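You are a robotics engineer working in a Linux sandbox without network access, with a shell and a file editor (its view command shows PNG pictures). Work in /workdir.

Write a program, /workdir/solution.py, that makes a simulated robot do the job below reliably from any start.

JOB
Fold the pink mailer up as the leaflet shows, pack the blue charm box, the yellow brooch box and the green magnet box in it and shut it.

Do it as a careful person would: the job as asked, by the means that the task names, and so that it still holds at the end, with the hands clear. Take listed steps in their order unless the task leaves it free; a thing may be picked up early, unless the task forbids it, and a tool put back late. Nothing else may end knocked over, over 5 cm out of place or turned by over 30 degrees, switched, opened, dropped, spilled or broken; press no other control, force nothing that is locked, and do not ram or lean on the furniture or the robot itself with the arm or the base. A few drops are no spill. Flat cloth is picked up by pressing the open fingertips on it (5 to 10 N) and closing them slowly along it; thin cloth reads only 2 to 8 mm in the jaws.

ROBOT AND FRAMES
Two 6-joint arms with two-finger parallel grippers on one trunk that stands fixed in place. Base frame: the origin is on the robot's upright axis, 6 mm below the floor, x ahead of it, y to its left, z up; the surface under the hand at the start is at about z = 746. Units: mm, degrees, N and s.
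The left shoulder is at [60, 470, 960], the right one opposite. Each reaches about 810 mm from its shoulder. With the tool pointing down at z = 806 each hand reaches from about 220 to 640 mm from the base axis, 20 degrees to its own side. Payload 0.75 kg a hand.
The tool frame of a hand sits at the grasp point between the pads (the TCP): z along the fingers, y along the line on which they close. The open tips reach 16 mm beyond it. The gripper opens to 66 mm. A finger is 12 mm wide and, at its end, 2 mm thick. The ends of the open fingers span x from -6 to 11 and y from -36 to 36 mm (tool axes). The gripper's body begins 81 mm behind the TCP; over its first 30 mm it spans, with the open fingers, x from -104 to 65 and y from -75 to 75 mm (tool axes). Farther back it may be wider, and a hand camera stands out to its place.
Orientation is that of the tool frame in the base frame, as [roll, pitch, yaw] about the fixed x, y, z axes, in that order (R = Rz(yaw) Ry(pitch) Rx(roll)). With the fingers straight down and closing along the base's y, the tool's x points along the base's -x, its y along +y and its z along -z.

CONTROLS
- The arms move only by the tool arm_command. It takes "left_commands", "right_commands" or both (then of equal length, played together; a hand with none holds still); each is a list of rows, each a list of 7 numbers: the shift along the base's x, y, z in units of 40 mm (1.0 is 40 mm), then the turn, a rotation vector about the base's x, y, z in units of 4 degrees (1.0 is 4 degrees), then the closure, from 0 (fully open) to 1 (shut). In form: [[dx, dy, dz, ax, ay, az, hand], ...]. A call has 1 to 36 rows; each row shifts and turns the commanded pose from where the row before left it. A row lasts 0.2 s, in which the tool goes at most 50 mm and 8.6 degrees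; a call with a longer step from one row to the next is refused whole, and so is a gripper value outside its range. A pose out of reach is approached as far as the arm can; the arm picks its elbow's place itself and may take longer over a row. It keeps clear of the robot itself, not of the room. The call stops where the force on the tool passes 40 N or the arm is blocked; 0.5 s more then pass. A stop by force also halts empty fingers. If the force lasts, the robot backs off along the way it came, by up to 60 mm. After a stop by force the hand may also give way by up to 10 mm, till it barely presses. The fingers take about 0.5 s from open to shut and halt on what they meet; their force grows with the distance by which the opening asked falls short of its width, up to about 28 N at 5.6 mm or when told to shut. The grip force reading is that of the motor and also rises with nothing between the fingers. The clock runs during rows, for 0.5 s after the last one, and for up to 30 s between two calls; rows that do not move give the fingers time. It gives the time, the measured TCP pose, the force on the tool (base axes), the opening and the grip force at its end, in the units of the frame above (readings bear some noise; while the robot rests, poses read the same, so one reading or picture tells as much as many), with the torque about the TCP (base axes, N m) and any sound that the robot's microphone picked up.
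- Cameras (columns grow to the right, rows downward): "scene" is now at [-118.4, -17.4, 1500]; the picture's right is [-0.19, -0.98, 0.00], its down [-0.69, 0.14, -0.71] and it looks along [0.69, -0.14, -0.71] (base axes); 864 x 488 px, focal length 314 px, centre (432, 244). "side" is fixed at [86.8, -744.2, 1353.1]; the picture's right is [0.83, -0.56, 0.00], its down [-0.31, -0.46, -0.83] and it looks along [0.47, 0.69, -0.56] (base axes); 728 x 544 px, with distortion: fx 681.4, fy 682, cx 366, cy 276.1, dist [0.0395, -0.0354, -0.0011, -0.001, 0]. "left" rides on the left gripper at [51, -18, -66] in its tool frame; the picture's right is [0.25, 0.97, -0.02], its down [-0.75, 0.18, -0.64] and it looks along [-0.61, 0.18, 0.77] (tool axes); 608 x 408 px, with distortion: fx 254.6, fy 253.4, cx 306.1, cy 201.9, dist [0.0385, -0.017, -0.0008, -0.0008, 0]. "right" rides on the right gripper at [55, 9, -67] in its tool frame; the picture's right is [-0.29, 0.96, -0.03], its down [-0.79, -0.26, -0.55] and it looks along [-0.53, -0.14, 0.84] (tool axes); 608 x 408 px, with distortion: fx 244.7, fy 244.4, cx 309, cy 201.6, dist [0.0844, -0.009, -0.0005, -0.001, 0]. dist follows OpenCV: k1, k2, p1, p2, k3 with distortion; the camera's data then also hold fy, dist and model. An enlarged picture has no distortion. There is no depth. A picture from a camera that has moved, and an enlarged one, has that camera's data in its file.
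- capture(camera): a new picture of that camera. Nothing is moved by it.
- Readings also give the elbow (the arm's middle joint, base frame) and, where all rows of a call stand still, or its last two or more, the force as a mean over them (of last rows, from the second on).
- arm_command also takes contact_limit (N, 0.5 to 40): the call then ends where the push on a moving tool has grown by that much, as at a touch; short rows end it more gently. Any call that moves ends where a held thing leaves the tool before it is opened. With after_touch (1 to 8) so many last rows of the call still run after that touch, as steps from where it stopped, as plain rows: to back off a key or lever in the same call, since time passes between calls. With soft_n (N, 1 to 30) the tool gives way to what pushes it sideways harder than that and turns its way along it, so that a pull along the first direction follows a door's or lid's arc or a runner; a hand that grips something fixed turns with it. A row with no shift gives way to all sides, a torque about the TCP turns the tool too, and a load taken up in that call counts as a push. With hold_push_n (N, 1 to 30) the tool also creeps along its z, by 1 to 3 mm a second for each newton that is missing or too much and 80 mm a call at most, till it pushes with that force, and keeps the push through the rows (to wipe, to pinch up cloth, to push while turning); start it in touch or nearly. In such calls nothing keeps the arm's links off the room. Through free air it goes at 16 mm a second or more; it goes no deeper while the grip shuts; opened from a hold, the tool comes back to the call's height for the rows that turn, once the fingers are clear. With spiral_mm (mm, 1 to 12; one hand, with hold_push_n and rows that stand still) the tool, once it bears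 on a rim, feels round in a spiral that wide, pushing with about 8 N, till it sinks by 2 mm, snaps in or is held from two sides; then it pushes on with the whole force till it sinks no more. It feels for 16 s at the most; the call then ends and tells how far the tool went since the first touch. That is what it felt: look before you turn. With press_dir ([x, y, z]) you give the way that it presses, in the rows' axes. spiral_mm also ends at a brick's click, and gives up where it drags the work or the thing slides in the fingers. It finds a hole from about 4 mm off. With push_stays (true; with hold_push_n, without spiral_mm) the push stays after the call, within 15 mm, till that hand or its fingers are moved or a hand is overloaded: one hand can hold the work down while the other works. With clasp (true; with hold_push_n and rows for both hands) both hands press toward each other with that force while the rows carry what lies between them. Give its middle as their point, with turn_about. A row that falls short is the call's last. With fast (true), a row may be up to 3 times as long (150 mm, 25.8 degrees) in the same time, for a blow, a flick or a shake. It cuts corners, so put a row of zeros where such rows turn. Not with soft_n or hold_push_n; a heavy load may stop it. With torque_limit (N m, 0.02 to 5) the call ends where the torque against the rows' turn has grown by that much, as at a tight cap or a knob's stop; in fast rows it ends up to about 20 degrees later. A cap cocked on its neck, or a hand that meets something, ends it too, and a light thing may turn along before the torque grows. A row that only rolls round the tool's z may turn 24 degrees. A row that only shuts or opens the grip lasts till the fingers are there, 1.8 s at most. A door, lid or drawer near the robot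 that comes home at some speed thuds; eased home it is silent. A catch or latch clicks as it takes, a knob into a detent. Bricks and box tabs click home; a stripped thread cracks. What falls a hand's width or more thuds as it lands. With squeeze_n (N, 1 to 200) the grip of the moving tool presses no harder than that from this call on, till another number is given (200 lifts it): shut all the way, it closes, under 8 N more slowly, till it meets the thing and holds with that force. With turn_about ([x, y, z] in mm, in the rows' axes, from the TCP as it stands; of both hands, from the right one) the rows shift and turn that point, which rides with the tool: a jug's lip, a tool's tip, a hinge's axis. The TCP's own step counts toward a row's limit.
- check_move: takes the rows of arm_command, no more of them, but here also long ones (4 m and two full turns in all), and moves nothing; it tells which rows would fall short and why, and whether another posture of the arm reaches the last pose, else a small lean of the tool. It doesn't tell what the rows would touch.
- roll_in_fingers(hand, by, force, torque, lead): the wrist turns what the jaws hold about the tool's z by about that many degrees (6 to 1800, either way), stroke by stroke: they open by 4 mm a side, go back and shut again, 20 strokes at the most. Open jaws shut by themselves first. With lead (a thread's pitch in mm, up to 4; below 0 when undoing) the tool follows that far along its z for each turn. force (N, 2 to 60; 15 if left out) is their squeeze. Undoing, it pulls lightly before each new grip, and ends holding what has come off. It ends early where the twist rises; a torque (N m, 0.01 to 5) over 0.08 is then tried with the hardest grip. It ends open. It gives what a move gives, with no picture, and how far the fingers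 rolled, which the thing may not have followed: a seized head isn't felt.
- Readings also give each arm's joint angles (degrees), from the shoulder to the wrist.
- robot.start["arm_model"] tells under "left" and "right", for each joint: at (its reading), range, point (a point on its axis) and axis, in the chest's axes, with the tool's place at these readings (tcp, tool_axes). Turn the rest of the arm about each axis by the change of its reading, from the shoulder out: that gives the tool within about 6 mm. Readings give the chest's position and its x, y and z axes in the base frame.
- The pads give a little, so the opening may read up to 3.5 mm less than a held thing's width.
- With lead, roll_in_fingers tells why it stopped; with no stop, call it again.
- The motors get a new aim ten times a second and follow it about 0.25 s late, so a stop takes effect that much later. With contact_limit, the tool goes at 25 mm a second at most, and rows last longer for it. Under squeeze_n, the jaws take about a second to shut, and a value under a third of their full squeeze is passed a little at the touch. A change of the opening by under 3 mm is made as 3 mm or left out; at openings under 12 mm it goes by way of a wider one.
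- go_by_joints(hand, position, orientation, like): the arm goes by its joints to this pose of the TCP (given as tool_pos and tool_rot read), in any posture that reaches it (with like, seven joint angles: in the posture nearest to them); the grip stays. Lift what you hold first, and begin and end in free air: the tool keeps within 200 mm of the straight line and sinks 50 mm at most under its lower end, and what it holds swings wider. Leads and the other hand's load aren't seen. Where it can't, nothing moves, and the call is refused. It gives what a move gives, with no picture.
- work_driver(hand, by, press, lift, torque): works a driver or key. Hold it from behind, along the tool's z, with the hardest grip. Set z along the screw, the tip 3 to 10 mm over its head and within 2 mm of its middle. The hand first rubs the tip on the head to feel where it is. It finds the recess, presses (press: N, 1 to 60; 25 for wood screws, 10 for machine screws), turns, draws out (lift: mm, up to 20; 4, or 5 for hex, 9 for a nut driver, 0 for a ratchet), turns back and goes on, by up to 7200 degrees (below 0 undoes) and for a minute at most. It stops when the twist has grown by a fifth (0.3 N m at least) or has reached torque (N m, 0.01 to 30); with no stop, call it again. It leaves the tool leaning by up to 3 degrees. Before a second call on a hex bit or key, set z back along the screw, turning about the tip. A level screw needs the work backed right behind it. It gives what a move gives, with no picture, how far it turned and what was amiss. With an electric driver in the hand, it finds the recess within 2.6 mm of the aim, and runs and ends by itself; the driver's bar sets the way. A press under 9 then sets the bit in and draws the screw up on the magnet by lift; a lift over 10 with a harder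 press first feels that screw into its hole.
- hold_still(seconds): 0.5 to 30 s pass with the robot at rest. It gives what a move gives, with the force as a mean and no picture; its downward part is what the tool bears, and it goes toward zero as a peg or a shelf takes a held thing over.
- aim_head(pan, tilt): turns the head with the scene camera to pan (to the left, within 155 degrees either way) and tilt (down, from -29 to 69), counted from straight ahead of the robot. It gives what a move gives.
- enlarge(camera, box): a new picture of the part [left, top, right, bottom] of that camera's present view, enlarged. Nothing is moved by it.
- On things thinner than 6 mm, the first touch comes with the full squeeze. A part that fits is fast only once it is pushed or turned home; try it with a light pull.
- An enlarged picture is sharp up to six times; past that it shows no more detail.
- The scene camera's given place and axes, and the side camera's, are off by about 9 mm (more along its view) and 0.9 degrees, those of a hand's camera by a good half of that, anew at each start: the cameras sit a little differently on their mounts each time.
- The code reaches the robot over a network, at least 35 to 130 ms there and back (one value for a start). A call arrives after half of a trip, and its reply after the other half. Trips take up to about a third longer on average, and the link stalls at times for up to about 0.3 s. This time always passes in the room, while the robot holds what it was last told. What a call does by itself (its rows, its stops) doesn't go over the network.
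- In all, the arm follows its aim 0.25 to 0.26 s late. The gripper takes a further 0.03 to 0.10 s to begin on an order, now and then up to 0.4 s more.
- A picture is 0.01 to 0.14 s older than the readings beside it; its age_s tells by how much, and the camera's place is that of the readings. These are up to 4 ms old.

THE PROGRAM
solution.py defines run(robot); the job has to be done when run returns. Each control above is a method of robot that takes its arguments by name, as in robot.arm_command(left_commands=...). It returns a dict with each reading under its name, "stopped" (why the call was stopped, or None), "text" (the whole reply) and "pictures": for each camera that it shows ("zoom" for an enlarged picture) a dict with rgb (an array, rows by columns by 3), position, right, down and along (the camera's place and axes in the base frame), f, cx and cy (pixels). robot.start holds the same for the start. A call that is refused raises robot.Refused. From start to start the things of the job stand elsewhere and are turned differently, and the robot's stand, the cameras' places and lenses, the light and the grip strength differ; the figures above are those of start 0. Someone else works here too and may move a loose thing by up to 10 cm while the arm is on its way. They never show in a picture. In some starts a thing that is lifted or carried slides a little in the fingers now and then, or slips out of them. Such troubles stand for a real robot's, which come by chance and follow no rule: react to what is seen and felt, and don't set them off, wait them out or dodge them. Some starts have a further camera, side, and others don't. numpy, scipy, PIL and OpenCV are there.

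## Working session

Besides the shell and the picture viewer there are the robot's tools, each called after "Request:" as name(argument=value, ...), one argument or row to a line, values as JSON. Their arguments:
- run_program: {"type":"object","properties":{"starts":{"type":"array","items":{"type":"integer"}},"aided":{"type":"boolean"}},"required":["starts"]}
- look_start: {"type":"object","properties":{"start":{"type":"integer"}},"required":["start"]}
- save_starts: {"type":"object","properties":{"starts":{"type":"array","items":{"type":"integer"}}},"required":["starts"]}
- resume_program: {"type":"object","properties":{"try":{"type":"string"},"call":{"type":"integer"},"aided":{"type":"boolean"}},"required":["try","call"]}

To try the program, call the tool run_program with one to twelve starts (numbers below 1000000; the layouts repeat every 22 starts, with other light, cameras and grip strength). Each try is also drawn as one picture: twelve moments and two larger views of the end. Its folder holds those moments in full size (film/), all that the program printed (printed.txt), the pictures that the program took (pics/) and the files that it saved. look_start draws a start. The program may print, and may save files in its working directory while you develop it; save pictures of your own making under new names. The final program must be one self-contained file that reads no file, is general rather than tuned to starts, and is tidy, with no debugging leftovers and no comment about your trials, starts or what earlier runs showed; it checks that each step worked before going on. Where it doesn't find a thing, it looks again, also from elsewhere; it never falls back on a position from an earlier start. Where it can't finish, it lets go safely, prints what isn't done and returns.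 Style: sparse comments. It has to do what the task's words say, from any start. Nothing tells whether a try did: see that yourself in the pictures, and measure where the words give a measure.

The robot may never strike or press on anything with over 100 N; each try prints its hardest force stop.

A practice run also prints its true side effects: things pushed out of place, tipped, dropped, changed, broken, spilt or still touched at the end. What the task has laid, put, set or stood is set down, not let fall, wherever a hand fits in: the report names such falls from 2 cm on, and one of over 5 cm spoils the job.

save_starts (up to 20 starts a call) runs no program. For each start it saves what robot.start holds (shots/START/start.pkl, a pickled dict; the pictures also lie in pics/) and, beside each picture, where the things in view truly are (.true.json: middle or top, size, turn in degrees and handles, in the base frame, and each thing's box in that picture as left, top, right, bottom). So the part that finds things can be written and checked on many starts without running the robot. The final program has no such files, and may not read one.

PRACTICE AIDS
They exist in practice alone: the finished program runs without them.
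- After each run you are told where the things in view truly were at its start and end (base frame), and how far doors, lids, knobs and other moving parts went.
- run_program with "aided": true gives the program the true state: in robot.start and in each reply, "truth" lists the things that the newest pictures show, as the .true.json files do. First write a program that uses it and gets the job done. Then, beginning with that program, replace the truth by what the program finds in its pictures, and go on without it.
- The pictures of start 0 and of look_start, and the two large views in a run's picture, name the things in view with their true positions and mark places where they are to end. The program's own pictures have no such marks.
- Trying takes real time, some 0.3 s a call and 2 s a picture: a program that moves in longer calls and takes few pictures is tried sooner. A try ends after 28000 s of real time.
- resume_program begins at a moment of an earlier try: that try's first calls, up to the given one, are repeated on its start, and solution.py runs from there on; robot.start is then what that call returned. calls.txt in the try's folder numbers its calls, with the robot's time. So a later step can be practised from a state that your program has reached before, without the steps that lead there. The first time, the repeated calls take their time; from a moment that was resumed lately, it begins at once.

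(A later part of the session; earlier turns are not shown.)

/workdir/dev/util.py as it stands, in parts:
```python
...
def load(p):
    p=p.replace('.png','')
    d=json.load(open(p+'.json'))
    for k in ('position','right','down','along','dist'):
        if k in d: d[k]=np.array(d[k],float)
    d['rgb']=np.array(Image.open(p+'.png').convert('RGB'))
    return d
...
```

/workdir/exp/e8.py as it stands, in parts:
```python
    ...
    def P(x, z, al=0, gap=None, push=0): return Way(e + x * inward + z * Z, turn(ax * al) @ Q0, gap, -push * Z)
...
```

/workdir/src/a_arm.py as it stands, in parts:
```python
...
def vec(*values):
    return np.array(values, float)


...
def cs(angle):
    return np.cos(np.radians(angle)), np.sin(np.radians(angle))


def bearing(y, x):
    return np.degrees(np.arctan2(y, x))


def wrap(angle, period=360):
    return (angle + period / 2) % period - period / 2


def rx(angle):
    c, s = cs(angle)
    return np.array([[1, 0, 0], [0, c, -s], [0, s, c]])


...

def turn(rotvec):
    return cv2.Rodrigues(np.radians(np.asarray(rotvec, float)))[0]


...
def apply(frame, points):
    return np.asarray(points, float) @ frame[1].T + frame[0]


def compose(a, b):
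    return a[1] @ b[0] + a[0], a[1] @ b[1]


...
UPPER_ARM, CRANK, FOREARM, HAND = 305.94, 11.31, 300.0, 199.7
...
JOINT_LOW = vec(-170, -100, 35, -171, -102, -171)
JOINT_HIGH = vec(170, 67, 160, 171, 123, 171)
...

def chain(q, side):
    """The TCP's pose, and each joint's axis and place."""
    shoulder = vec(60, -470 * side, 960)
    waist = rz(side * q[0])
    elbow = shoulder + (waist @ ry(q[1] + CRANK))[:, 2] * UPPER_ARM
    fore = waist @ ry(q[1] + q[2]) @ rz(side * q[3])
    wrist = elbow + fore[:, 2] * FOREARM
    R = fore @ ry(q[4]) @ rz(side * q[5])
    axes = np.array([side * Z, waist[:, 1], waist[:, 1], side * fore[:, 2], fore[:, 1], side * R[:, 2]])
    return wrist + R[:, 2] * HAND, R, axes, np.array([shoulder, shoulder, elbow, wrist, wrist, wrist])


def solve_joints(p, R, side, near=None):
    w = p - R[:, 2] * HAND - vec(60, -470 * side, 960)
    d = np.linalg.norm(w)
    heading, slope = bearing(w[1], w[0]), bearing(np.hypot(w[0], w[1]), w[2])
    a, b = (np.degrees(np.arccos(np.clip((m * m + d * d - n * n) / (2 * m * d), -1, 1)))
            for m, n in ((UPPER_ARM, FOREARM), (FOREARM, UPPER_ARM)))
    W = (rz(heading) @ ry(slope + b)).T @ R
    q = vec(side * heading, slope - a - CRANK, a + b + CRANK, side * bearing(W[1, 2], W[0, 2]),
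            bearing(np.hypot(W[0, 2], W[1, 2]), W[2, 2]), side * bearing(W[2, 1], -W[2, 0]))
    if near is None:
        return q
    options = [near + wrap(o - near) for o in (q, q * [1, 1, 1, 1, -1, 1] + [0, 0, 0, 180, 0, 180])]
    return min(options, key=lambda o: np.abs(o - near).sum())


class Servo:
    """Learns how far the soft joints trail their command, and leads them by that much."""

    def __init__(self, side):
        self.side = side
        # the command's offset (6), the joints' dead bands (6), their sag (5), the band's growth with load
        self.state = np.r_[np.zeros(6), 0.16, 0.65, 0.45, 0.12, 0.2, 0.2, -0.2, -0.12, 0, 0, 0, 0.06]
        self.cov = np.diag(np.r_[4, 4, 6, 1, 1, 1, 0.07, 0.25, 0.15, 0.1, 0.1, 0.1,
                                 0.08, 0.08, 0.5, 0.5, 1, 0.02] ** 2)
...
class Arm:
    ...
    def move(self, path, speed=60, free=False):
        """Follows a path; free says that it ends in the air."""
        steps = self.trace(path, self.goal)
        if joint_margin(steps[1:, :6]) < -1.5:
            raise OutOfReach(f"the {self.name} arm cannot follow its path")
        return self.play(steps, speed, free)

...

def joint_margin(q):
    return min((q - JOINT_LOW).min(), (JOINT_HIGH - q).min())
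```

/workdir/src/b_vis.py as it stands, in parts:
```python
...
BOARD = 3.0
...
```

```bash
cd /workdir && cat exp/e3.py exp/e8.py; ls runs start0/pics pics; cat start0/pics/000_scene.json | head -c 600; python3 -c "
import json
t=json.load(open('shots/0/pics/000_scene.true.json')) if __import__('os').path.exists('shots/0/pics/000_scene.true.json') else None
print(t)" | head -c 3000; ls shots/0 shots/0/pics
```

```text
def run(robot):
    robot = Rec(robot)
    L, R, head, M, side = restore(robot, '009_start0/cal')
    M0 = vec(407, -212, 0) - M[0]
    def frame():
        m = robot.T['pink mailer']; M = (vec(*m['centre'][:2], 0) - M0, rz(m['yaw'] + 90)); return apply(M, (-56.5, -35, 1.5))
    inward = M[1] @ X; e = apply(M, (-56.5, -35, 1.5))
    Q0 = best(R, e, hand(-Z, inward)); ax = np.cross(Z, inward)
    def at(a, h=0, push=0, gap=None):
        T = turn(ax * a); return Way(e + T @ (-35 * inward + (h - .3) * Z), turn(ax * (a - 3.5)) @ Q0, gap, -push * Z)
    def rep(tag, pic=False):
        if pic: snap(robot, side, e + 30 * Z - 10 * inward, 90, tag)
        p, Q = R.pose; y = Q[:, 1] * np.sign(Q[:, 1] @ inward) * (R.width / 2 + .5)
        log(tag, *[vec(f @ inward, f[2]) for f in (p - e - y, p - e + y)], R.width, R.reply['right_finger_force'], R.reply['right_force'], truth(robot))
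    def P(x, z, al=0, gap=None): return Way(e + x * inward + z * Z, turn(ax * al) @ Q0, gap)
    def trap(th, d, extra=0, h=0):
        c, s = cs(th); xo = -63 * c - 1.5 * s + .1 * d; z = 63 * s - 1.5 * c - d; xi = -(z - 1.5 / max(c, 1e-3)) * c / s if c > .01 else 1.5
        return P((xo + xi) / 2, z + h, 0, float(np.clip(xi - xo - 1 + extra, 0, 66)))
    def O(x, z, al, push=0):
        T = turn(ax * al); return Way(e + x * inward + z * Z + T @ inward * 33.5, T @ Q0, None, -push * Z)
    def I(al, push=0, h=0):
        T = turn(ax * al); return Way(e + 3.5 * inward + 1.5 * Z - T @ (inward * 33 - h * Z), T @ Q0, None, -push * Z)
    R.swing(*O(-68, 60, -7)[:2], 66); R.move([O(-68, 20, -7)], 50, True); R.move([O(-68, 5, -7)], 20, True); rep('above')
    for top in (32, 52):
        R.move([O(-68, 5, -7)], 30, True)
        R.move([O(-68, -1.5, -7, 1), O(-61, -1.5, -7, 1)], 10); rep('slid')
        p, Q = R.pose; x0 = (p - e) @ inward - 33.3; e = e + (x0 + 63) * inward
        R.move([O(-63, -1.5, -2.6, 1), O(-63, -1.5, -2.6, 12)], 10); rep('down')
        R.grip(59, squeeze_n=10); rep('grip')
        R.move([I(a, 12) for a in range(0, top + 1, 4)], 60); rep(f'a{top}', 1)
        R.grip(66, squeeze_n=200); rep('open')
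        R.move([I(top, 0), I(top, 0, 30)], 30); rep('away'); e = frame()
        if robot.T['front wall']['now'] > 20: break
        R.move([O(-68, 40, -7)], 60)
    def regrip(d):
        nonlocal e
        e = frame(); th = robot.T['front wall']['now']
        R.move([trap(th, d, 12, 30), trap(th, d, 12)], 50); rep('set')
        R.move([trap(t, d, -3) for t in np.linspace(th, 90, 12)], 30); R.grip(0); rep('gripped', th < 30)
    def release(tag, wait=0):
        if wait: R.note(robot.hold_still(seconds=wait))
        R.move([P(-15, 48, 0, 66), P(-15, 80, 0, 66)], 30); rep(tag)
    regrip(16); save(robot, 'gripped', (L, R, head, M, side)); release('rel1')
    regrip(25); release('rel2')
    regrip(25); release('rel3')
    regrip(25); release('rel4 after 20 s', 20)
    regrip(25); 
    def arc(a): c, s = cs(a); return P(-38 * c, 38 * s, a - 90)
    R.move([arc(a) for a in range(90, 146, 5)], 60); rep('over', 1)
    R.move([arc(a) for a in range(145, 89, -5)], 60); release('rel5')
    e = frame(); th = robot.T['front wall']['now']
    def edge(a, r, push=0): c, s = cs(a); return Way(e - r * c * inward + r * s * Z, rz(-90) @ Q0, 0, -push * Z)
    R.move([edge(th, 90)], 80);  R.move([edge(th, 68)], 40, True); R.move([edge(th, 63), edge(th, 63, 6)], 20); rep('top', 1)
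    R.move([edge(a, 63, 6) for a in np.linspace(th, 110, 8)], 30); rep('top110', 1)
    R.move([edge(a, 62, 3) for a in np.linspace(115, 175, 12)], 30); rep('top175', 1)
    R.move([edge(a, 62) for a in np.linspace(175, 120, 12)] + [edge(115, 90)], 40); rep('rel6', 1)
    save(robot, 'out', (L, R, head, M, side))
def run(robot):
    robot = Rec(robot)
    L, R, head, M, side = restore(robot, '021_start0/gripped')
    M0 = vec(407, -212, 0) - M[0]
    def frame():
        m = robot.T['pink mailer']; M = (vec(*m['centre'][:2], 0) - M0, rz(m['yaw'] + 90)); return apply(M, (-56.5, -35, 1.5))
    inward = M[1] @ X; e = frame()
    Q0 = best(R, e, hand(-Z, inward)); ax = np.cross(Z, inward)
    def rep(tag, pic=False):
        if pic: snap(robot, side, e + 30 * Z + 30 * inward, 170, tag)
        log(tag, vec((R.pose[0] - e) @ inward, R.pose[0][2] - 1.5), R.width, R.reply['right_finger_force'], R.reply['right_force'], truth(robot))
    def P(x, z, al=0, gap=None, push=0): return Way(e + x * inward + z * Z, turn(ax * al) @ Q0, gap, -push * Z)
    def trap(th, d, extra=0, h=0):
        c, s = cs(th); xo = -63 * c - 1.5 * s + .1 * d; z = 63 * s - 1.5 * c - d; xi = -(z - 1.5 / max(c, 1e-3)) * c / s if c > .01 else 1.5
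        return P((xo + xi) / 2, z + h, 0, float(np.clip(xi - xo - 1 + extra, 0, 66)))
    def regrip(d):
        nonlocal e
        e = frame(); th = robot.T['front wall']['now']
        R.move([trap(th, d, 12, 30), trap(th, d, 12)], 50); rep('set')
        R.move([trap(t, d, -3) for t in np.linspace(th, 90, 12)], 30); R.grip(0); rep('gripped', th < 30)
    def release(tag):
        R.move([P(-15, 48, 0, 66), P(-15, 80, 0, 66)], 30); rep(tag)
    release('rel'); regrip(25)
    e = e - 90 * inward
    def arc(a): c, s = cs(a); return P(-38 * c, 38 * s, a - 90)
    R.move([arc(90)], 60); rep('back')
    for z in (36, 34, 32): R.move([P(0, z)], 20); rep('down')
    R.move([arc(a) for a in range(90, 146, 5)], 60); rep('over', 1)
    R.move([arc(a) for a in range(145, 89, -5)], 60); rep('up'); save(robot, 'g2', (L, R, head, M, side)); release('rel5')
    for top in (155, 176):
        e = frame(); th = robot.T['front wall']['now']
        def edge(a, r, push=0): c, s = cs(a); return Way(e - r * c * inward + r * s * Z, rz(-90) @ Q0, 0, -push * Z)
        R.move([edge(th, 90)], 80);  R.move([edge(th, 68)], 40, True); R.move([edge(th, 63), edge(th, 63, 6)], 20); rep('top', 1)
        R.move([edge(a, 63, 6) for a in np.linspace(th, 110, 8)], 30); rep('top110', 1)
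        R.move([edge(a, 60, 1) for a in np.linspace(125, top, 12)], 30); rep(f'top{top}', 1)
        R.move([edge(a, 66) for a in np.linspace(top - 10, 120, 12)] + [edge(115, 90)], 40); rep('rel6')
    save(robot, 'out', (L, R, head, M, side))
pics:
all0.png
all1.png
rect.png
s.png

runs:
003_start0
004_start0
005_start0
005_start8
006_start0
007_start0
008_start0
009_start0
010_start0
011_start0
012_start0
013_start0
014_start0
015_start0
016_start0
017_start0
018_start0
019_start0
020_start0
021_start0
022_start0
023_start0

start0/pics:
000_left.json
000_left.png
000_right.json
000_right.png
000_scene.json
000_scene.png
000_side.json
000_side.png
{"position": [-118.4, -17.4, 1500.0], "right": [-0.1925, -0.9813, 0.0], "down": [-0.6945, 0.1362, -0.7065], "along": [0.6933, -0.136, -0.7077], "f": 314.1, "cx": 432.0, "cy": 244.0, "age_s": 0.039}{'time_s': 0.0, 'things': [{'name': 'pink mailer', 'centre': [407.0, -212.0, 747.0], 'size': [186.0, 113.0, 3.0], 'yaw': -87.0, 'tilt': 0, 'foot_top_z': [746.0, 749.0], 'box': [428, 269, 501, 313]}, {'name': 'blue charm box', 'centre': [514.0, 93.0, 759.0], 'size': [68.0, 44.0, 17.0], 'yaw': -51.0, 'tilt': 0, 'foot_top_z': [750.0, 767.0], 'box': [342, 265, 370, 287]}, {'name': 'pink mailer inside', 'top': [411.0, -212.0, 749.0], 'size': [142.0, 86.0], 'yaw': -87.0}, {'name': 'yellow brooch box', 'centre': [340.0, 71.0, 759.0], 'size': [68.0, 44.0, 17.0], 'yaw': -22.0, 'tilt': 0, 'foot_top_z': [750.0, 767.0], 'box': [353, 311, 378, 339]}, {'name': 'green magnet box', 'centre': [420.0, 90.0, 759.0], 'size': [68.0, 44.0, 17.0], 'yaw': 131.0, 'tilt': 0, 'foot_top_z': [750.0, 767.0], 'box': [343, 287, 372, 314]}, {'name': 'white order tray', 'centre': [423.0, 79.0, 752.0], 'size': [116.0, 266.0, 13.0], 'yaw': -85.0, 'tilt': 0, 'foot_top_z':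 [746.0, 759.0], 'box': [337, 261, 391, 348]}, {'name': 'pink mailer left inner wall', 'centre': [397.0, -18.0, 747.0], 'handles': [[395.0, 5.0, 747.0]], 'moves': 'turns', 'axis': [1.0, 0.06, 0.0], 'pivot': [398.0, -49.0, 747.0], 'now': 0.0, 'shut_open': [90.0, 0.0], 'box': [384, 286, 412, 322]}, {'name': 'pink mailer left wall top', 'centre': [398.0, -52.0, 747.0], 'moves': 'turns', 'axis': [1.0, 0.06, 0.0], 'pivot': [399.0, -56.0, 747.0], 'now': 0.0, 'shut_open': [90.0, 0.0], 'box': [405, 286, 415, 318]}, {'name': 'pink mailer left outer wall', 'centre': [400.0, -87.0, 747.0], 'moves': 'turns', 'axis': [1.0, 0.06, 0.0], 'pivot': [402.0, -119.0, 747.0], 'now': -0.0, 'shut_open': [90.0, 0.0], 'box': [407, 281, 438, 319]}, {'name': 'pink mailer left front ear', 'centre': [314.0, -102.0, 747.0], 'handles': [[317.0, -82.0, 747.0]], 'moves': 'turns', 'axis': [1.0, 0.06, 0.0], 'pivot': [314.0, -127.0, 747.0], 'now': -0.0, 'shut_open': [90.0, 0.0], 'box': [421, 314, 445, 334]}, {'name': 'pink mailer front wall', 'centre': [320.0, -217.0, 747.0], 'moves': 'turns', 'axis': [-0.06, 1.0, 0.0], 'pivot': [351.0, -215.0, 747.0], 'now': 0.0, 'shut_open': [90.0, 0.0], 'box': [439, 299, 509, 333]}, {'name': 'pink mailer left back ear', 'centre': [487.0, -92.0, 747.0], 'handles': [[483.0, -73.0, 747.0]], 'moves': 'turns', 'axis': [1.0, 0.06, 0.0], 'pivot': [491.0, -117.0, 747.0], 'now': 0.0, 'shut_open': [90.0, 0.0], 'box': [409, 266, 429, 283]}, {'name': 'apple doll arm', 'centre': [542.0, 261.0, 767.0], 'size': [32.0, 40.0, 20.0], 'yaw': -87.0, 'tilt': 0, 'foot_top_z': [757.0, 777.0], 'box': [293, 270, 303, 280]}, {'name': 'pink mailer right front ear', 'centre': [327.0, -332.0, 747.0], 'handles': [[332.0, -351.0, 747.0]], 'moves': 'turns', 'axis': [-1.0, -0.06, 0.0], 'pivot': [324.0,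 -307.0, 747.0], 'now': -0.0, 'shut_open': [90.0, 0.0], 'box': [501, 297, 524, 318]}, {'name': 'pink mailer right outer wall', 'centre': [414.0, -337.0, 747.0], 'moves': 'turns', 'axis': [-1.0, -0.06, 0.0], 'pivot': [412.0, -305.0, 747.0], 'now': -0.0shots/0:
pics
start.pkl

shots/0/pics:
000_left.json
000_left.png
000_left.true.json
000_right.json
000_right.png
000_right.true.json
000_scene.json
000_scene.png
000_scene.true.json
000_side.json
000_side.png
000_side.true.json
```

View /workdir/start0/pics/000_side.png

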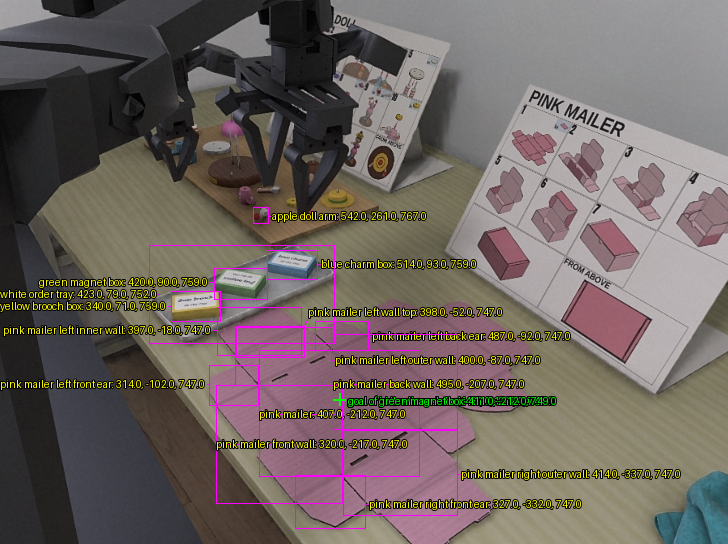

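```bash
cd /workdir && cat dev/util.py dev/plan22.py
```

```text
import json,glob,numpy as np,cv2,pickle,os
from PIL import Image
from scipy.spatial.transform import Rotation as Rot
np.set_printoptions(precision=2,suppress=True,linewidth=170)
def load(p):
    p=p.replace('.png','')
    d=json.load(open(p+'.json'))
    for k in ('position','right','down','along','dist'):
        if k in d: d[k]=np.array(d[k],float)
    d['rgb']=np.array(Image.open(p+'.png').convert('RGB'))
    return d
def last(k=1):
    return sorted(glob.glob('/workdir/runs/*'),key=lambda p:int(os.path.basename(p).split('_')[0]))[-k]
def sheet(ims,out,cols=4,w=480,labels=None):
    ims=[np.array(Image.open(i).convert('RGB')) if isinstance(i,str) else i for i in ims]
    h=max(int(i.shape[0]*w/i.shape[1]) for i in ims)
    rows=(len(ims)+cols-1)//cols
    W=np.zeros((rows*h,cols*w,3),np.uint8)
    for k,i in enumerate(ims):
        j=cv2.resize(i,(w,int(i.shape[0]*w/i.shape[1])),interpolation=cv2.INTER_AREA)
        if labels: cv2.putText(j,str(labels[k]),(4,16),0,0.5,(255,255,0),1,cv2.LINE_AA)
        W[(k//cols)*h:(k//cols)*h+j.shape[0],(k%cols)*w:(k%cols+1)*w]=j
    Image.fromarray(W).save(out)
import pickle,glob
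exec(open('/workdir/src/a_arm.py').read()+open('/workdir/src/b_vis.py').read())
ims=[]
for s in range(22):
    st=pickle.load(open(f'/workdir/shots/{s}/start.pkl','rb')); v=View(st['pictures']['scene'])
    im=v.plan((100,-800),(200,290),4.5,0); im=np.ascontiguousarray((255*(im/255)**.7).astype('u1')[::-1,::-1])
    P=lambda x,y:(int(289-(y+800)/4.5),int(199-(x-100)/4.5))
    cv2.circle(im,P(60,470),int(735/4.5),(255,255,255)); cv2.circle(im,P(60,-470),int(570/4.5),(255,255,0)); cv2.line(im,P(172,500),P(172,-800),(255,0,0))
    cv2.putText(im,str(s),(3,14),0,.5,(255,255,0)); ims.append(im)
ims+=[0*ims[0]]*3
cv2.imwrite('/workdir/pics/s.png',np.vstack([np.hstack(ims[i:i+5]) for i in range(0,25,5)])[...,::-1])
```

View /workdir/pics/all0.png

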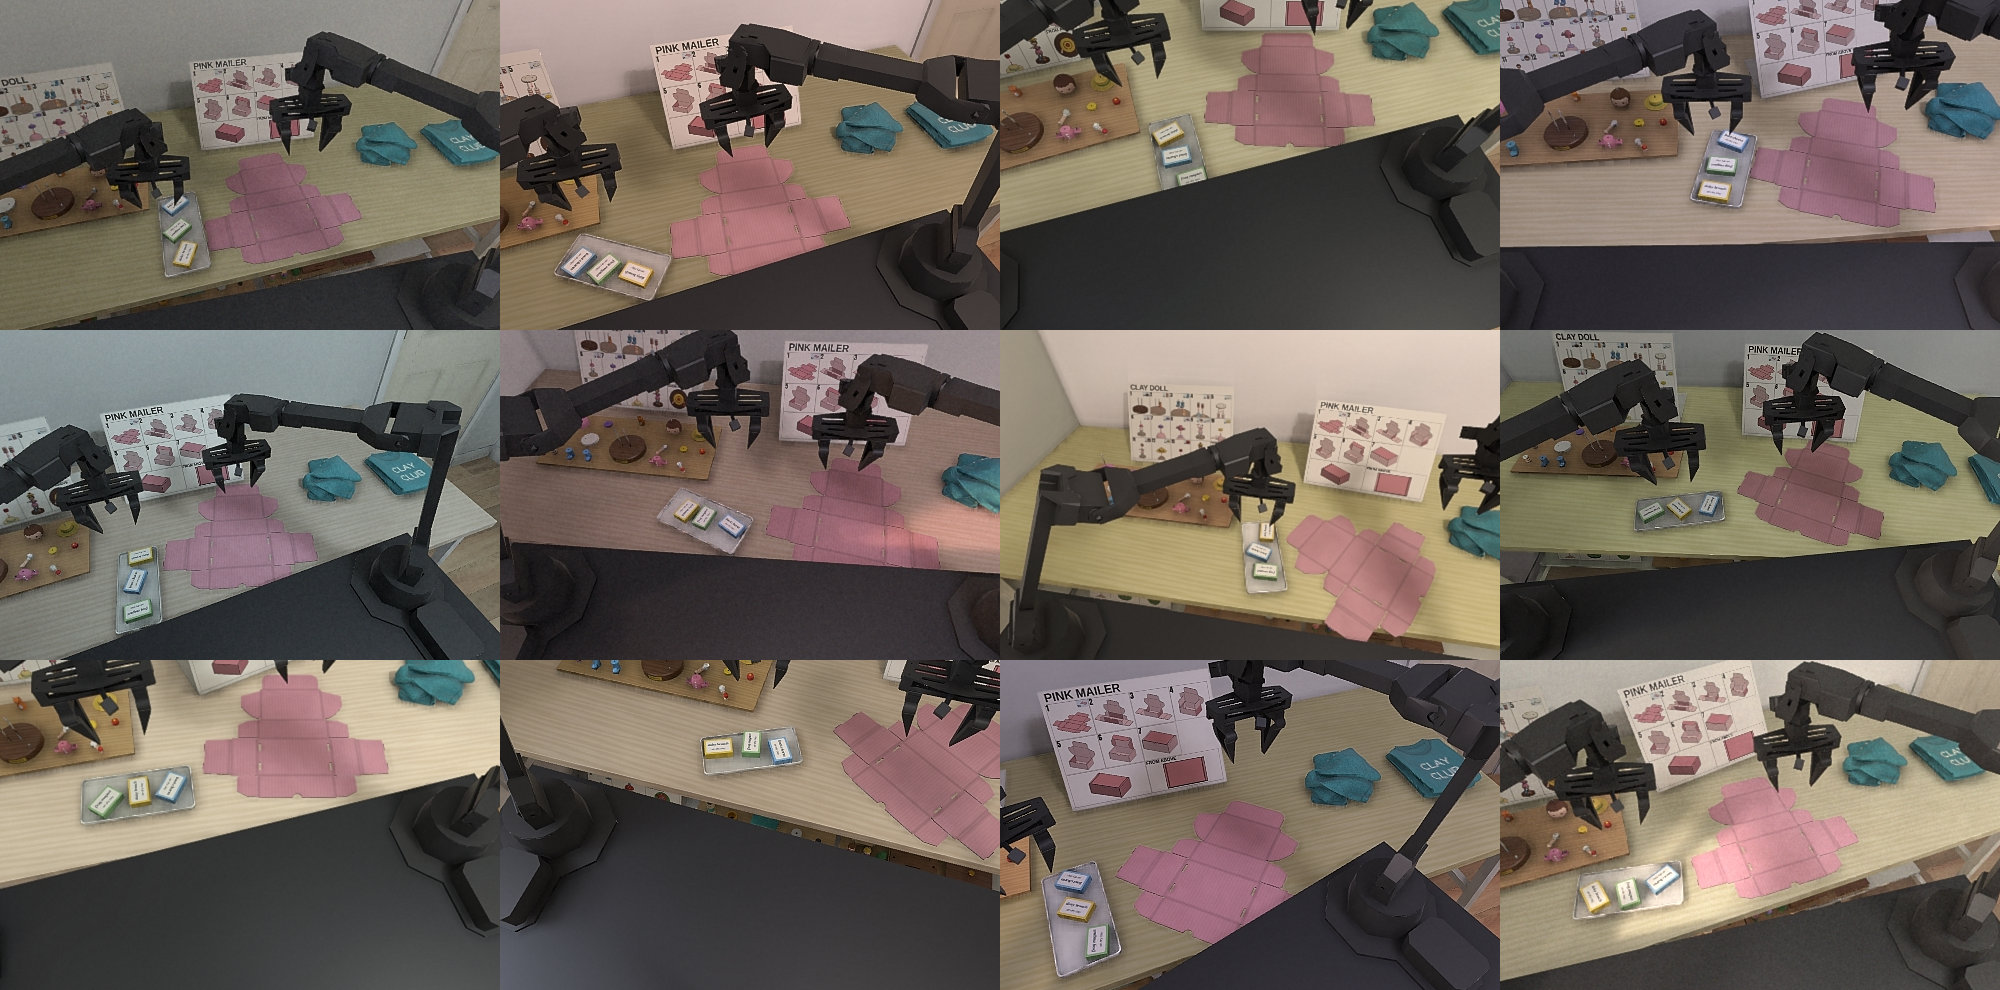

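```bash
cd /workdir && python3 dev/plan22.py && python3 -c "
import pickle,json
for s in range(22):
    st=pickle.load(open(f'shots/{s}/start.pkl','rb')); p=st['pictures']['scene']
    T={}
    import glob
    for f in glob.glob(f'shots/{s}/pics/*.true.json'):
        for t in json.load(open(f))['things']: T[t['name']]=t
    m=T.get('pink mailer',{}); tr=T.get('white order tray',{})
    print(s,[int(v) for v in p['position']],p['rgb'].shape[:2],int(p['f']),'side' in st['pictures'],[int(v) for v in m.get('centre',[])],m.get('yaw',0)+90,m.get('size'),[int(v) for v in tr.get('centre',[])][:2],tr.get('yaw'))
"
```

```text
0 [-118, -17, 1500] (488, 864) 314 True [407, -212, 747] 3.0 [186.0, 113.0, 3.0] [423, 79] -85.0
1 [-125, -28, 1494] (488, 864) 350 True [328, -200, 740] -7.0 [186.0, 113.0, 3.0] [328, 162] 147.0
2 [-141, -18, 1474] (488, 864) 340 True [372, -267, 734] -18.0 [186.0, 113.0, 3.0] [299, 47] -89.0
3 [-125, -1, 1487] (488, 864) 373 True [404, -231, 735] -14.0 [186.0, 113.0, 3.0] [440, 59] 79.0
4 [-125, -31, 1494] (488, 864) 301 True [352, -175, 738] -17.0 [186.0, 113.0, 3.0] [344, 126] -96.0
5 [-127, 7, 1486] (488, 864) 308 True [306, -220, 736] -10.0 [186.0, 113.0, 3.0] [330, 182] -23.0
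6 [-117, 15, 1501] (488, 864) 303 True [410, -276, 751] 59.0 [186.0, 113.0, 3.0] [426, 68] -76.0
7 [-127, -7, 1486] (488, 864) 296 True [392, -240, 751] -28.0 [186.0, 113.0, 3.0] [400, 159] -178.0
8 [-139, -19, 1471] (488, 864) 371 True [382, -274, 749] -15.0 [186.0, 113.0, 3.0] [371, 116] 175.0
9 [-142, 19, 1473] (488, 864) 378 True [449, -196, 747] -34.0 [186.0, 113.0, 3.0] [409, 194] -154.0
10 [-135, -49, 1494] (488, 864) 404 True [334, -254, 745] -56.0 [186.0, 113.0, 3.0] [438, 14] -98.0
11 [-124, -19, 1491] (488, 864) 349 True [408, -236, 742] 6.0 [186.0, 113.0, 3.0] [373, 149] 176.0
12 [-121, 0, 1492] (488, 864) 325 True [328, -362, 738] 15.0 [186.0, 113.0, 3.0] [405, -45] -102.0
13 [-142, -26, 1475] (488, 864) 335 True [353, -433, 751] 37.0 [186.0, 113.0, 3.0] [360, 26] -29.0
14 [-130, 4, 1482] (488, 864) 382 True [378, -296, 742] 16.0 [186.0, 113.0, 3.0] [390, 4] -107.0
15 [-134, -27, 1482] (488, 864) 365 True [469, -234, 747] -23.0 [186.0, 113.0, 3.0] [] None
16 [-132, -16, 1481] (488, 864) 297 True [368, -335, 744] 6.0 [186.0, 113.0, 3.0] [437, -4] -113.0
17 [-152, 26, 1468] (488, 864) 318 True [333, -138, 745] 11.0 [186.0, 113.0, 3.0] [324, 245] -172.0
18 [-137, -23, 1478] (488, 864) 316 True [384, -319, 732] -27.0 [186.0, 113.0, 3.0] [409, 61] -96.0
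19 [-127, -19, 1487] (488, 864) 356 True [397, -326, 744] 18.0 [186.0, 113.0, 3.0] [367, -21] -77.0
20 [-120, -9, 1494] (488, 864) 322 True [378, -159, 738] -4.0 [186.0, 113.0, 3.0] [340, 142] -80.0
21 [-134, -24, 1481] (488, 864) 376 True [430, -229, 736] -4.0 [186.0, 113.0, 3.0] [377, 139] -164.0
```

View /workdir/pics/s.png

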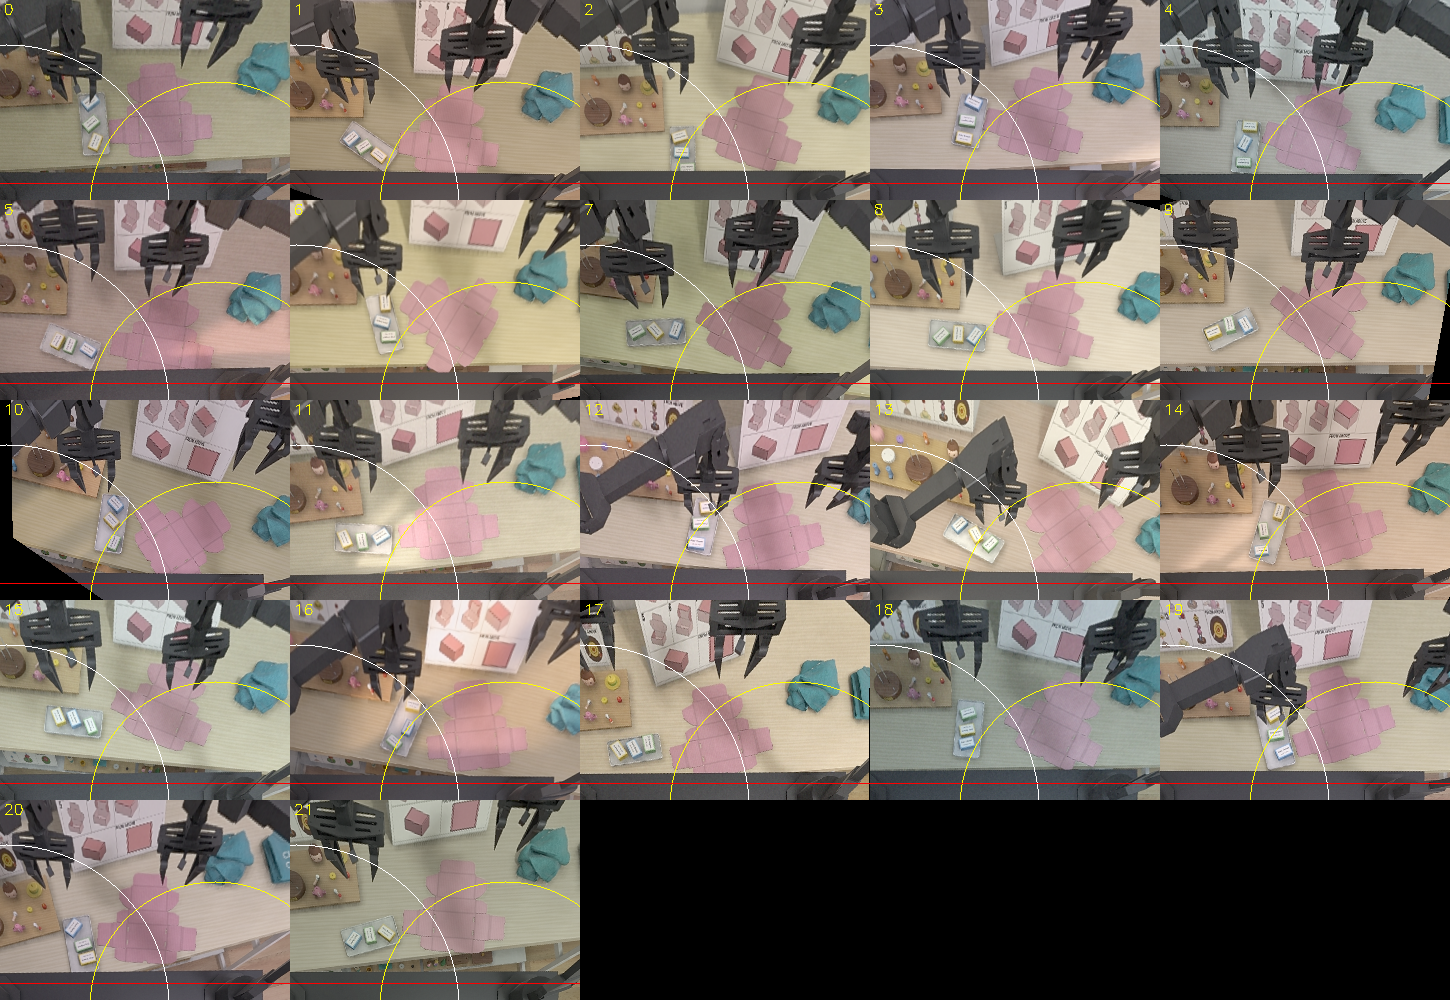

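```bash
cd /workdir && python3 - <<'EOF'
import re
s=open('src/a_arm.py').read()
a=s.index('def rx(angle):'); b=s.index('def turn(rotvec):')
s=s[:a]+'''def about(axis, angle):
    """The rotation about a unit axis, for one angle or an array of them."""
    c, s = cs(np.asarray(angle, float)[..., None, None])
    K = np.array([[0, -axis[2], axis[1]], [axis[2], 0, -axis[0]], [-axis[1], axis[0], 0]])
    return np.eye(3) + s * K + (1 - c) * (K @ K)


def ry(angle):
    return about(Y, angle)


def rz(angle):
    return about(Z, angle)


'''+s[b:]
a=s.index('def chain(q, side):'); b=s.index('class Servo:')
s=s[:a]+'''def chain(q, side):
    """The TCP's pose, and each joint's axis and place."""
    q = np.moveaxis(q, -1, 0)
    waist = rz(side * q[0])
    shoulder = vec(60, -470 * side, 960) + 0 * waist[..., 0]
    elbow = shoulder + (waist @ ry(q[1] + CRANK))[..., 2] * UPPER_ARM
    fore = waist @ ry(q[1] + q[2]) @ rz(side * q[3])
    wrist = elbow + fore[..., 2] * FOREARM
    R = fore @ ry(q[4]) @ rz(side * q[5])
    axes = [side * waist[..., 2], waist[..., 1], waist[..., 1], side * fore[..., 2], fore[..., 1], side * R[..., 2]]
    places = [shoulder, shoulder, elbow, wrist, wrist, wrist]
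    return wrist + R[..., 2] * HAND, R, np.stack(axes, -2), np.stack(places, -2)


def solve_joints(p, R, side, near=None):
    x, y, z = np.moveaxis(p - R[..., 2] * HAND - vec(60, -470 * side, 960), -1, 0)
    d = np.sqrt(x * x + y * y + z * z)
    heading, slope = bearing(y, x), bearing(np.hypot(x, y), z)
    a, b = (np.degrees(np.arccos(np.clip((m * m + d * d - n * n) / (2 * m * d), -1, 1)))
            for m, n in ((UPPER_ARM, FOREARM), (FOREARM, UPPER_ARM)))
    W = np.moveaxis(ry(-slope - b) @ rz(-heading) @ R, (-2, -1), (0, 1))
    q = np.stack([side * heading, slope - a - CRANK, a + b + CRANK, side * bearing(W[1, 2], W[0, 2]),
                  bearing(np.hypot(W[0, 2], W[1, 2]), W[2, 2]), side * bearing(W[2, 1], -W[2, 0])], -1)
    if near is None:
        return q
    options = [near + wrap(o - near) for o in (q, q * [1, 1, 1, 1, -1, 1] + [0, 0, 0, 180, 0, 180])]
    return min(options, key=lambda o: np.abs(o - near).sum())


def joint_margin(q):
    return np.minimum(q - JOINT_LOW, JOINT_HIGH - q).min(-1)


'''+s[b:]
s=s[:s.rindex('def joint_margin(q):')]
s=s.replace("return a[1] @ b[0] + a[0], a[1] @ b[1]","return apply(a, b[0]), a[1] @ b[1]")
s=s.replace("if joint_margin(steps[1:, :6]) < -1.5:","if joint_margin(steps[1:, :6]).min() < -1.5:")
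s=s.replace("from scipy.spatial.transform","from scipy.spatial import cKDTree\nfrom scipy.spatial.transform")
open('src/a_arm.py','w').write(s)
EOF
cat > src/c_box.py <<'EOF'
# ---------------------------------------------------------------- the mailer

SIDES = {1: "left", -1: "right"}


class Panel:
    """One panel of the blank. Its crease runs through origin, across the direction out."""

    def __init__(self, parent, origin, out, outline):
        self.parent, self.origin, self.out = parent, vec(*origin, 0), out
        self.axis = np.cross(out, Z)
        hull = cv2.convexHull(np.float32(outline))[:, 0].astype(float)
        self.outline = np.c_[hull, np.zeros(len(hull))]
        self.length = ((self.outline - self.origin) @ out).max()
        grid = np.mgrid[tuple(slice(a + 2, b, 5) for a, b in zip(hull.min(0), hull.max(0)))].reshape(2, -1).T
        inner = [(u, v, 0) for u, v in grid if cv2.pointPolygonTest(np.float32(hull), (u, v), False) > 0]
        rim = [np.linspace(a, b, int(np.linalg.norm(b - a) / 4) + 2)
               for a, b in zip(self.outline, np.roll(self.outline, 1, axis=0))]
        self.cloud = np.concatenate([inner] + rim)


def make_panels():
    """The flat blank: x runs from the middle of its bottom towards the lid, y to the left."""
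    def across(*half):
        return [(u, s * v) for u, v in half for s in SIDES]

    panels = {"bottom": Panel(None, (0, 0), X, across((-56.5, 93.3), (56.5, 93.3))),
              "front wall": Panel("bottom", (-56.5, 0), -X, across((-56.5, 90.5), (-119.5, 90.5))),
              "back wall": Panel("bottom", (56.5, 0), X, across((56.5, 90.5), (119.5, 90.5))),
              "lid": Panel("back wall", (119.5, 0), X, across((119.5, 83), (229.3, 83))),
              "tuck flap": Panel("lid", (229.3, 0), X, across((229.3, 77.5), (269, 77.5), (281, 72.5), (286, 60)))}
    ear = [(60, 89.8), (117.4, 89.8), (115.5, 118), (101.6, 142.6), (64, 142.6)]
    wing = [(123.5, 82), (128, 101.8), (140.6, 116.4), (155.2, 127.8), (168.8, 136.2), (203.8, 136.2), (222.6, 82)]
    for s, side in SIDES.items():
        for name, parent, outline in (
                ("front ear", "front wall", [(-u, v) for u, v in ear]),
                ("back ear", "back wall", ear),
                ("outer wall", "bottom", [(-58, 93.3), (58, 93.3), (58, 156.3), (-58, 156.3)]),
                ("wall top", side + " outer wall", [(-58, 156.3), (58, 156.3), (54, 163.2), (-54, 163.2)]),
                ("inner wall", side + " wall top", [(-53.9, 163.2), (53.9, 163.2), (50.9, 224.3), (-50.9, 224.3)]),
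                ("lid wing", "lid", wing)):
            panels[f"{side} {name}"] = Panel(parent, (0, s * outline[0][1]), s * Y, [(u, s * v) for u, v in outline])
    return panels


PANELS = make_panels()


class Mailer:
    """The mailer's place on the table and the angles of its creases."""

    def __init__(self, place, angles=None):
        self.place = place
        self.angles = {name: 0.0 for name in list(PANELS)[1:]} | (angles or {})
        self.frames = {"bottom": compose(place, (Z * BOARD / 2, np.eye(3)))}

    def __getitem__(self, name):
        return self.angles[name]

    def bent(self, angles):
        return Mailer(self.place, self.angles | angles)

    def moved(self, place):
        return Mailer(place, self.angles)

    def frame(self, name):
        """Takes points of a panel from the flat blank to the world."""
        if name not in self.frames:
            panel = PANELS[name]
            R = about(panel.axis, self[name])
            self.frames[name] = compose(self.frame(panel.parent), (panel.origin - R @ panel.origin, R))
        return self.frames[name]

    def at(self, name, *point):
        return apply(self.frame(name), point)

    def normal(self, name):
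        """The way that a panel's inner face looks."""
        return self.frame(name)[1][:, 2]

    def cloud(self, names=PANELS):
        return np.concatenate([apply(self.frame(name), PANELS[name].cloud) for name in names])

    def corners(self):
        return np.concatenate([apply(self.frame(name), panel.outline) for name, panel in PANELS.items()])

    @property
    def heading(self):
        return bearing(self.place[1][1, 0], self.place[1][0, 0])


EOF
cat > dev/sim.py <<'EOF'
"""Local stand-in: MuJoCo physics with the robot's API (no cameras)."""
import mujoco, numpy as np, cv2
from scipy.spatial import ConvexHull
from scipy.spatial.transform import Rotation
LAY=[(407,-212,3),(328,-200,-7),(372,-267,-18),(404,-231,-14),(352,-175,-17),(306,-220,-10),(410,-276,59),(392,-240,-28),(382,-274,-15),(449,-196,-34),(334,-254,-56),(408,-236,6),(328,-362,15),(353,-433,37),(378,-296,16),(469,-234,-23),(368,-335,6),(333,-138,11),(384,-319,-27),(397,-326,18),(378,-159,-4),(430,-229,-4)]
def f(v): return ' '.join(f'{x/1000:.6f}' for x in np.ravel(v))
class Refused(Exception): pass
class Sim:
    Refused=Refused
    def __init__(s,G,place,angles={},seed=0,err=0,mu=1.0,mut=.35,muc=.4,k=1.0,setk=.39):
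        s.G=G; s.rng=np.random.default_rng(seed); s.err=err; s.setk=setk; P=G['PANELS']; meshes=''
        def panel(n,o):
            nonlocal meshes
            p=P[n]; m=n.replace(' ','_'); ol=p.outline-p.origin
            meshes+=f'<mesh name="{m}" vertex="{f(np.r_[ol+[0,0,1.5],ol-[0,0,1.5]])}"/>'
            if p.parent:
                L=np.ptp(ol[np.abs(ol@p.out)<.1]@p.axis); K=.0221e-3*57.3*L*k
                j=f'<joint name="{n}" axis="{f(p.axis*1000)}" stiffness="{K}" damping="{K*.03}" armature="2e-5" range="-100 178"/>'
            else: j='<freejoint name="free"/>'
            return f'<body name="{n}" pos="{f(p.origin-o)}">{j}<geom name="{n}" type="mesh" mesh="{m}" density="155" friction="{muc}" contype="1" conaffinity="7"/>'+''.join(panel(c,p.origin) for c in P if P[c].parent==n)+'</body>'
        body=panel('bottom',np.zeros(3)); act=eq=''
        for sg in (1,-1):
            c=G['finger_corners'](0,sg,66); c[:4,1]-=sg*.4*np.array([1,1,0,0]); meshes+=f'<mesh name="f{sg}" vertex="{f(np.r_[c,c[4:]-[0,0,22]])}"/>'
        for n,sd in (('left',-1),('right',1)):
            K=G['STIFFNESS']; J=lambda i,ax:f'<joint name="{n}{i}" axis="{ax}" damping="{K[i]*.06}" armature="{K[i]*5e-4}"/><inertial pos="0 0 0" mass=".1" diaginertia="1e-4 1e-4 1e-4"/>'
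            ct=f'priority="2" contype="{2 if sd>0 else 4}" conaffinity="{5 if sd>0 else 3}"'
            B=lambda nm,x0,x1,y0,y1,b0,b1:f'<geom name="{n} {nm}" type="box" {ct} friction=".6" pos="{f([(x0+x1)/2,(y0+y1)/2,-(b0+b1)/2])}" size="{f([(x1-x0)/2,(y1-y0)/2,(b1-b0)/2])}"/>'
            hand=B('rail',-21,14,-75,75,90,114)+B('motor',-41,9,-21,21,100,148)+B('mount',-117,-41,-21,21,112,154)+B('cam',40,60,14*sd-10,14*sd+10,86,106)+B('wrist',-30,30,-33,33,150,235)
            for sg in (1,-1):
                hand+=f'<body gravcomp="1"><joint name="{n}f{sg}" type="slide" axis="0 {sg} 0" damping="100" armature="1" range="0 .033"/><geom name="{n} finger{sg}" type="mesh" mesh="f{sg}" mass=".03" {ct} friction="{mu}"/></body>'
            eq+=f'<joint joint1="{n}f1" joint2="{n}f-1" solref=".004 1" solimp=".99 .999 .001"/>'
            body+=f'<body gravcomp="1" pos="{f([60,-470*sd,218])}">{J(0,f"0 0 {sd}")}<body gravcomp="1">{J(1,"0 1 0")}<body gravcomp="1" pos="{f(G["ry"](G["CRANK"])[:,2]*G["UPPER_ARM"])}">{J(2,"0 1 0")}<body gravcomp="1">{J(3,f"0 0 {sd}")}<geom name="{n} fore" type="box" {ct} pos="0 0 .13" size=".02 .025 .13"/><body gravcomp="1" pos="0 0 .3">{J(4,"0 1 0")}<body gravcomp="1">{J(5,f"0 0 {sd}")}<body gravcomp="1" pos="{f(G["TIP"]+[0,0,G["HAND"]])}"><inertial pos="0 0 -.1" mass=".1" diaginertia="1e-4 1e-4 1e-4"/>{hand}'+'</body>'*7
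            act+=''.join(f'<position joint="{n}{i}" kp="{K[i]}"/>' for i in range(6))+f'<position joint="{n}f1" kp="20000" forcerange="-56 56"/>'
        s.m=m=mujoco.MjModel.from_xml_string(f'<mujoco><option timestep=".002" integrator="implicitfast" cone="elliptic" impratio="5"/><default><geom solref=".005 1" solimp=".98 .998 .0005"/></default><asset>{meshes}</asset><worldbody><geom name="table" type="plane" size="2 2 1" priority="1" friction="{mut}" conaffinity="7"/>{body}</worldbody><equality>{eq}</equality><actuator>{act}</actuator></mujoco>')
        s.d=d=mujoco.MjData(m); s.names=list(P)[1:]; s.jid=np.array([m.joint(n).id for n in s.names]); s.qa=m.jnt_qposadr[s.jid]; s.locked=np.zeros(len(s.qa),bool)
        d.qpos[:7]=[place[0]/1e3,place[1]/1e3,.0015,np.cos(np.radians(place[2]/2)),0,0,np.sin(np.radians(place[2]/2))]
        for n,a in angles.items(): i=s.qa[s.names.index(n)]; d.qpos[i]=m.qpos_spring[i]=np.radians(a)
        s.cmd={}; s.q={}; s.off={}; s.hits={}; s.film=[]; s.every=0; s.heard=''
        for i,(n,sd) in enumerate((('left',-1),('right',1))):
            s.cmd[n]=(np.array([330,-500*sd,1050.]),G['DOWN']); s.q[n]=q=G['solve_joints'](*s.cmd[n],sd); s.off[n]=s.rng.normal(0,err,3)
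            for j in range(6): d.joint(f'{n}{j}').qpos=d.ctrl[7*i+j]=np.radians(q[j])
            d.joint(n+'f1').qpos=d.joint(n+'f-1').qpos=d.ctrl[7*i+6]=.033
        s.run(10); s.start=s.reply()
    def run(s,n):
        m,d=s.m,s.d
        for _ in range(n):
            mujoco.mj_step(m,d,10); a=np.degrees(d.qpos[s.qa]); r=np.degrees(m.qpos_spring[s.qa])
            m.qpos_spring[s.qa]=np.radians(np.where(s.locked,90,np.clip(r,a-np.maximum(13,9+s.setk*a),a+np.maximum(14,9-s.setk*a))))
            for sd in ('left','right'):
                i=s.names.index(sd+' outer wall')
                if not s.locked[i] and abs(a[i]-90)<6 and a[i:i+3].sum()>267: s.locked[i:i+3]=True; m.jnt_stiffness[s.jid[i:i+3]]*=30; m.dof_damping[m.jnt_dofadr[s.jid[i:i+3]]]*=10; m.qpos_spring[s.qa[i:i+3]]=np.pi/2; s.heard+='a click'
            c6=np.zeros(6); now={}
            for i in np.nonzero(d.contact.geom.max(1)>17)[0] if d.ncon else []:
                mujoco.mj_contactForce(m,d,i,c6); k=tuple(sorted(d.contact.geom[i])); now[k]=now.get(k,0)+c6[0]
            for k,v in now.items(): s.hits[k]=max(s.hits.get(k,0),v)
            if s.every and round(d.time/.02)%round(s.every/.02)==0: s.film.append((d.time,d.geom_xpos.copy(),d.geom_xmat.copy(),s.state()))
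    def contacts(s):
        o=', '.join(f'{s.m.geom(b).name}>{s.m.geom(a).name} {v:.0f}' for (a,b),v in s.hits.items() if v>.3).replace('right ','R').replace('left ','L').replace('finger','f').replace(' wall',''); s.hits={}; return o
    def state(s):
        d=s.d; R=d.body('bottom').xmat.reshape(3,3).copy()
        return s.G['Mailer']((d.qpos[:3]*1e3-R[:,2]*1.5,R),dict(zip(s.names,np.degrees(d.qpos[s.qa]))))
    def reply(s):
        r={'stopped':None,'text':s.heard,'time':s.d.time,'pictures':{}}; s.heard=''
        for n,sd in (('left',-1),('right',1)):
            q=np.degrees([s.d.joint(f'{n}{j}').qpos[0] for j in range(6)]); p,R=s.G['chain'](q,sd)[:2]
            r.update({n+'_tool_pos':p-s.off[n],n+'_tool_rot':Rotation.from_matrix(R).as_euler('xyz',degrees=True),n+'_joint angles':np.insert(q,2,0),n+'_grip_width':2000*s.d.joint(n+'f1').qpos[0],n+'_force':np.zeros(3),n+'_finger_force':0})
        return r
    def hold_still(s,seconds): s.run(int(seconds*50)); return s.reply()
    def arm_command(s,left_commands=None,right_commands=None,squeeze_n=None):
        n,i,sd,rows=('left',0,-1,left_commands) if left_commands else ('right',1,1,right_commands); G=s.G; assert len(rows)<=36
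        if squeeze_n: s.m.actuator_forcerange[7*i+6]=np.array([-2,2])*min(28,squeeze_n)
        for r in np.array(rows):
            p,R=s.cmd[n]; a=np.exp(-(np.linalg.norm(r[:3])*40+np.linalg.norm(r[3:6])*12)/300); s.off[n]=a*s.off[n]+np.sqrt(1-a*a)*s.rng.normal(0,s.err,3)
            q0=s.q[n]; s.cmd[n]=(p+r[:3]*40,G['turn'](r[3:6]*4)@R); s.q[n]=G['solve_joints'](s.cmd[n][0]+s.off[n],s.cmd[n][1],sd,q0)
            for t in np.arange(1,11)/10:
                s.d.ctrl[7*i:7*i+6]=np.radians(q0+(s.q[n]-q0)*t); s.d.ctrl[7*i+6]+=np.clip(.033*(1-r[6])-(.002 if r[6]>.999 else 0)-s.d.ctrl[7*i+6],-.0013,.0013); s.run(1)
        for _ in range(20): s.d.ctrl[7*i+6]+=np.clip(.033*(1-r[6])-(.002 if r[6]>.999 else 0)-s.d.ctrl[7*i+6],-.0013,.0013); s.run(1)
        return s.reply()
    def draw(s,fr,az=200,el=25,span=420,W=330,H=270,at=None):
        t,xp,xm,st=fr; m=s.m; G=s.G; C=G['rz'](az)@G['ry'](-el); C=np.column_stack([C[:,1],-C[:,2],-C[:,0]]); c=s.film[0][3].place[0]+[0,0,70] if at is None else at
        im=np.full((H,W,3),225,np.uint8); yy,xx=np.mgrid[:H,:W]; zb=np.full((H,W),1e9); k=W/span
        for g in range(1,m.ngeom):
            if m.geom_type[g]==7: i=m.geom_dataid[g]; V=m.mesh_vert[m.mesh_vertadr[i]:m.mesh_vertadr[i]+m.mesh_vertnum[i]]
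            else: V=(np.indices((2,2,2)).reshape(3,-1).T*2-1)*m.geom_size[g]
            Vw=(V@xm[g].reshape(3,3).T+xp[g])*1e3; V=(Vw-c)@C*k+[W/2,H/2,0]; h=ConvexHull(V)
            if g<=17:
                mk=np.zeros((H,W),np.uint8); cv2.fillConvexPoly(mk,cv2.convexHull(np.int32(((Vw*[1,1,0]-c)@C*k)[:,:2]+[W/2,H/2])),1); im[(mk>0)&(zb>1e8)]=190
            col=np.array([255,150+g*37%70,150+g*53%100]) if g<=17 else np.array([90,110,150])
            for tri,e in zip(h.simplices,h.equations):
                if e[2]>-.02: continue
                mk=np.zeros((H,W),np.uint8); cv2.fillConvexPoly(mk,np.int32(V[tri,:2]*16),1,shift=4); i=np.nonzero(mk)
                z=np.clip(-(e[0]*i[1]+e[1]*i[0]+e[3])/e[2],V[tri,2].min(),V[tri,2].max()); ok=z<zb[i]; i=(i[0][ok],i[1][ok]); zb[i]=z[ok]; im[i]=col*(.62+.38*(C@e[:3])@[-.3,-.5,.81])
        cv2.putText(im,f'{t:.1f}',(3,14),0,.45,(0,0,0)); return im
    def sheet(s,t0=0,t1=1e9,n=8,cols=4,**kw):
        F=[x for x in s.film if t0<=x[0]<=t1]; kw.setdefault('at',F[0][3].place[0]+[0,0,70]); ims=[s.draw(F[int(i)],**kw) for i in np.linspace(0,len(F)-1,n)]
        cv2.imwrite('/workdir/pics/s.png',np.vstack([np.hstack(ims[i:i+cols]) for i in range(0,n,cols)])[...,::-1])
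EOF
```

```text
(no output)
```

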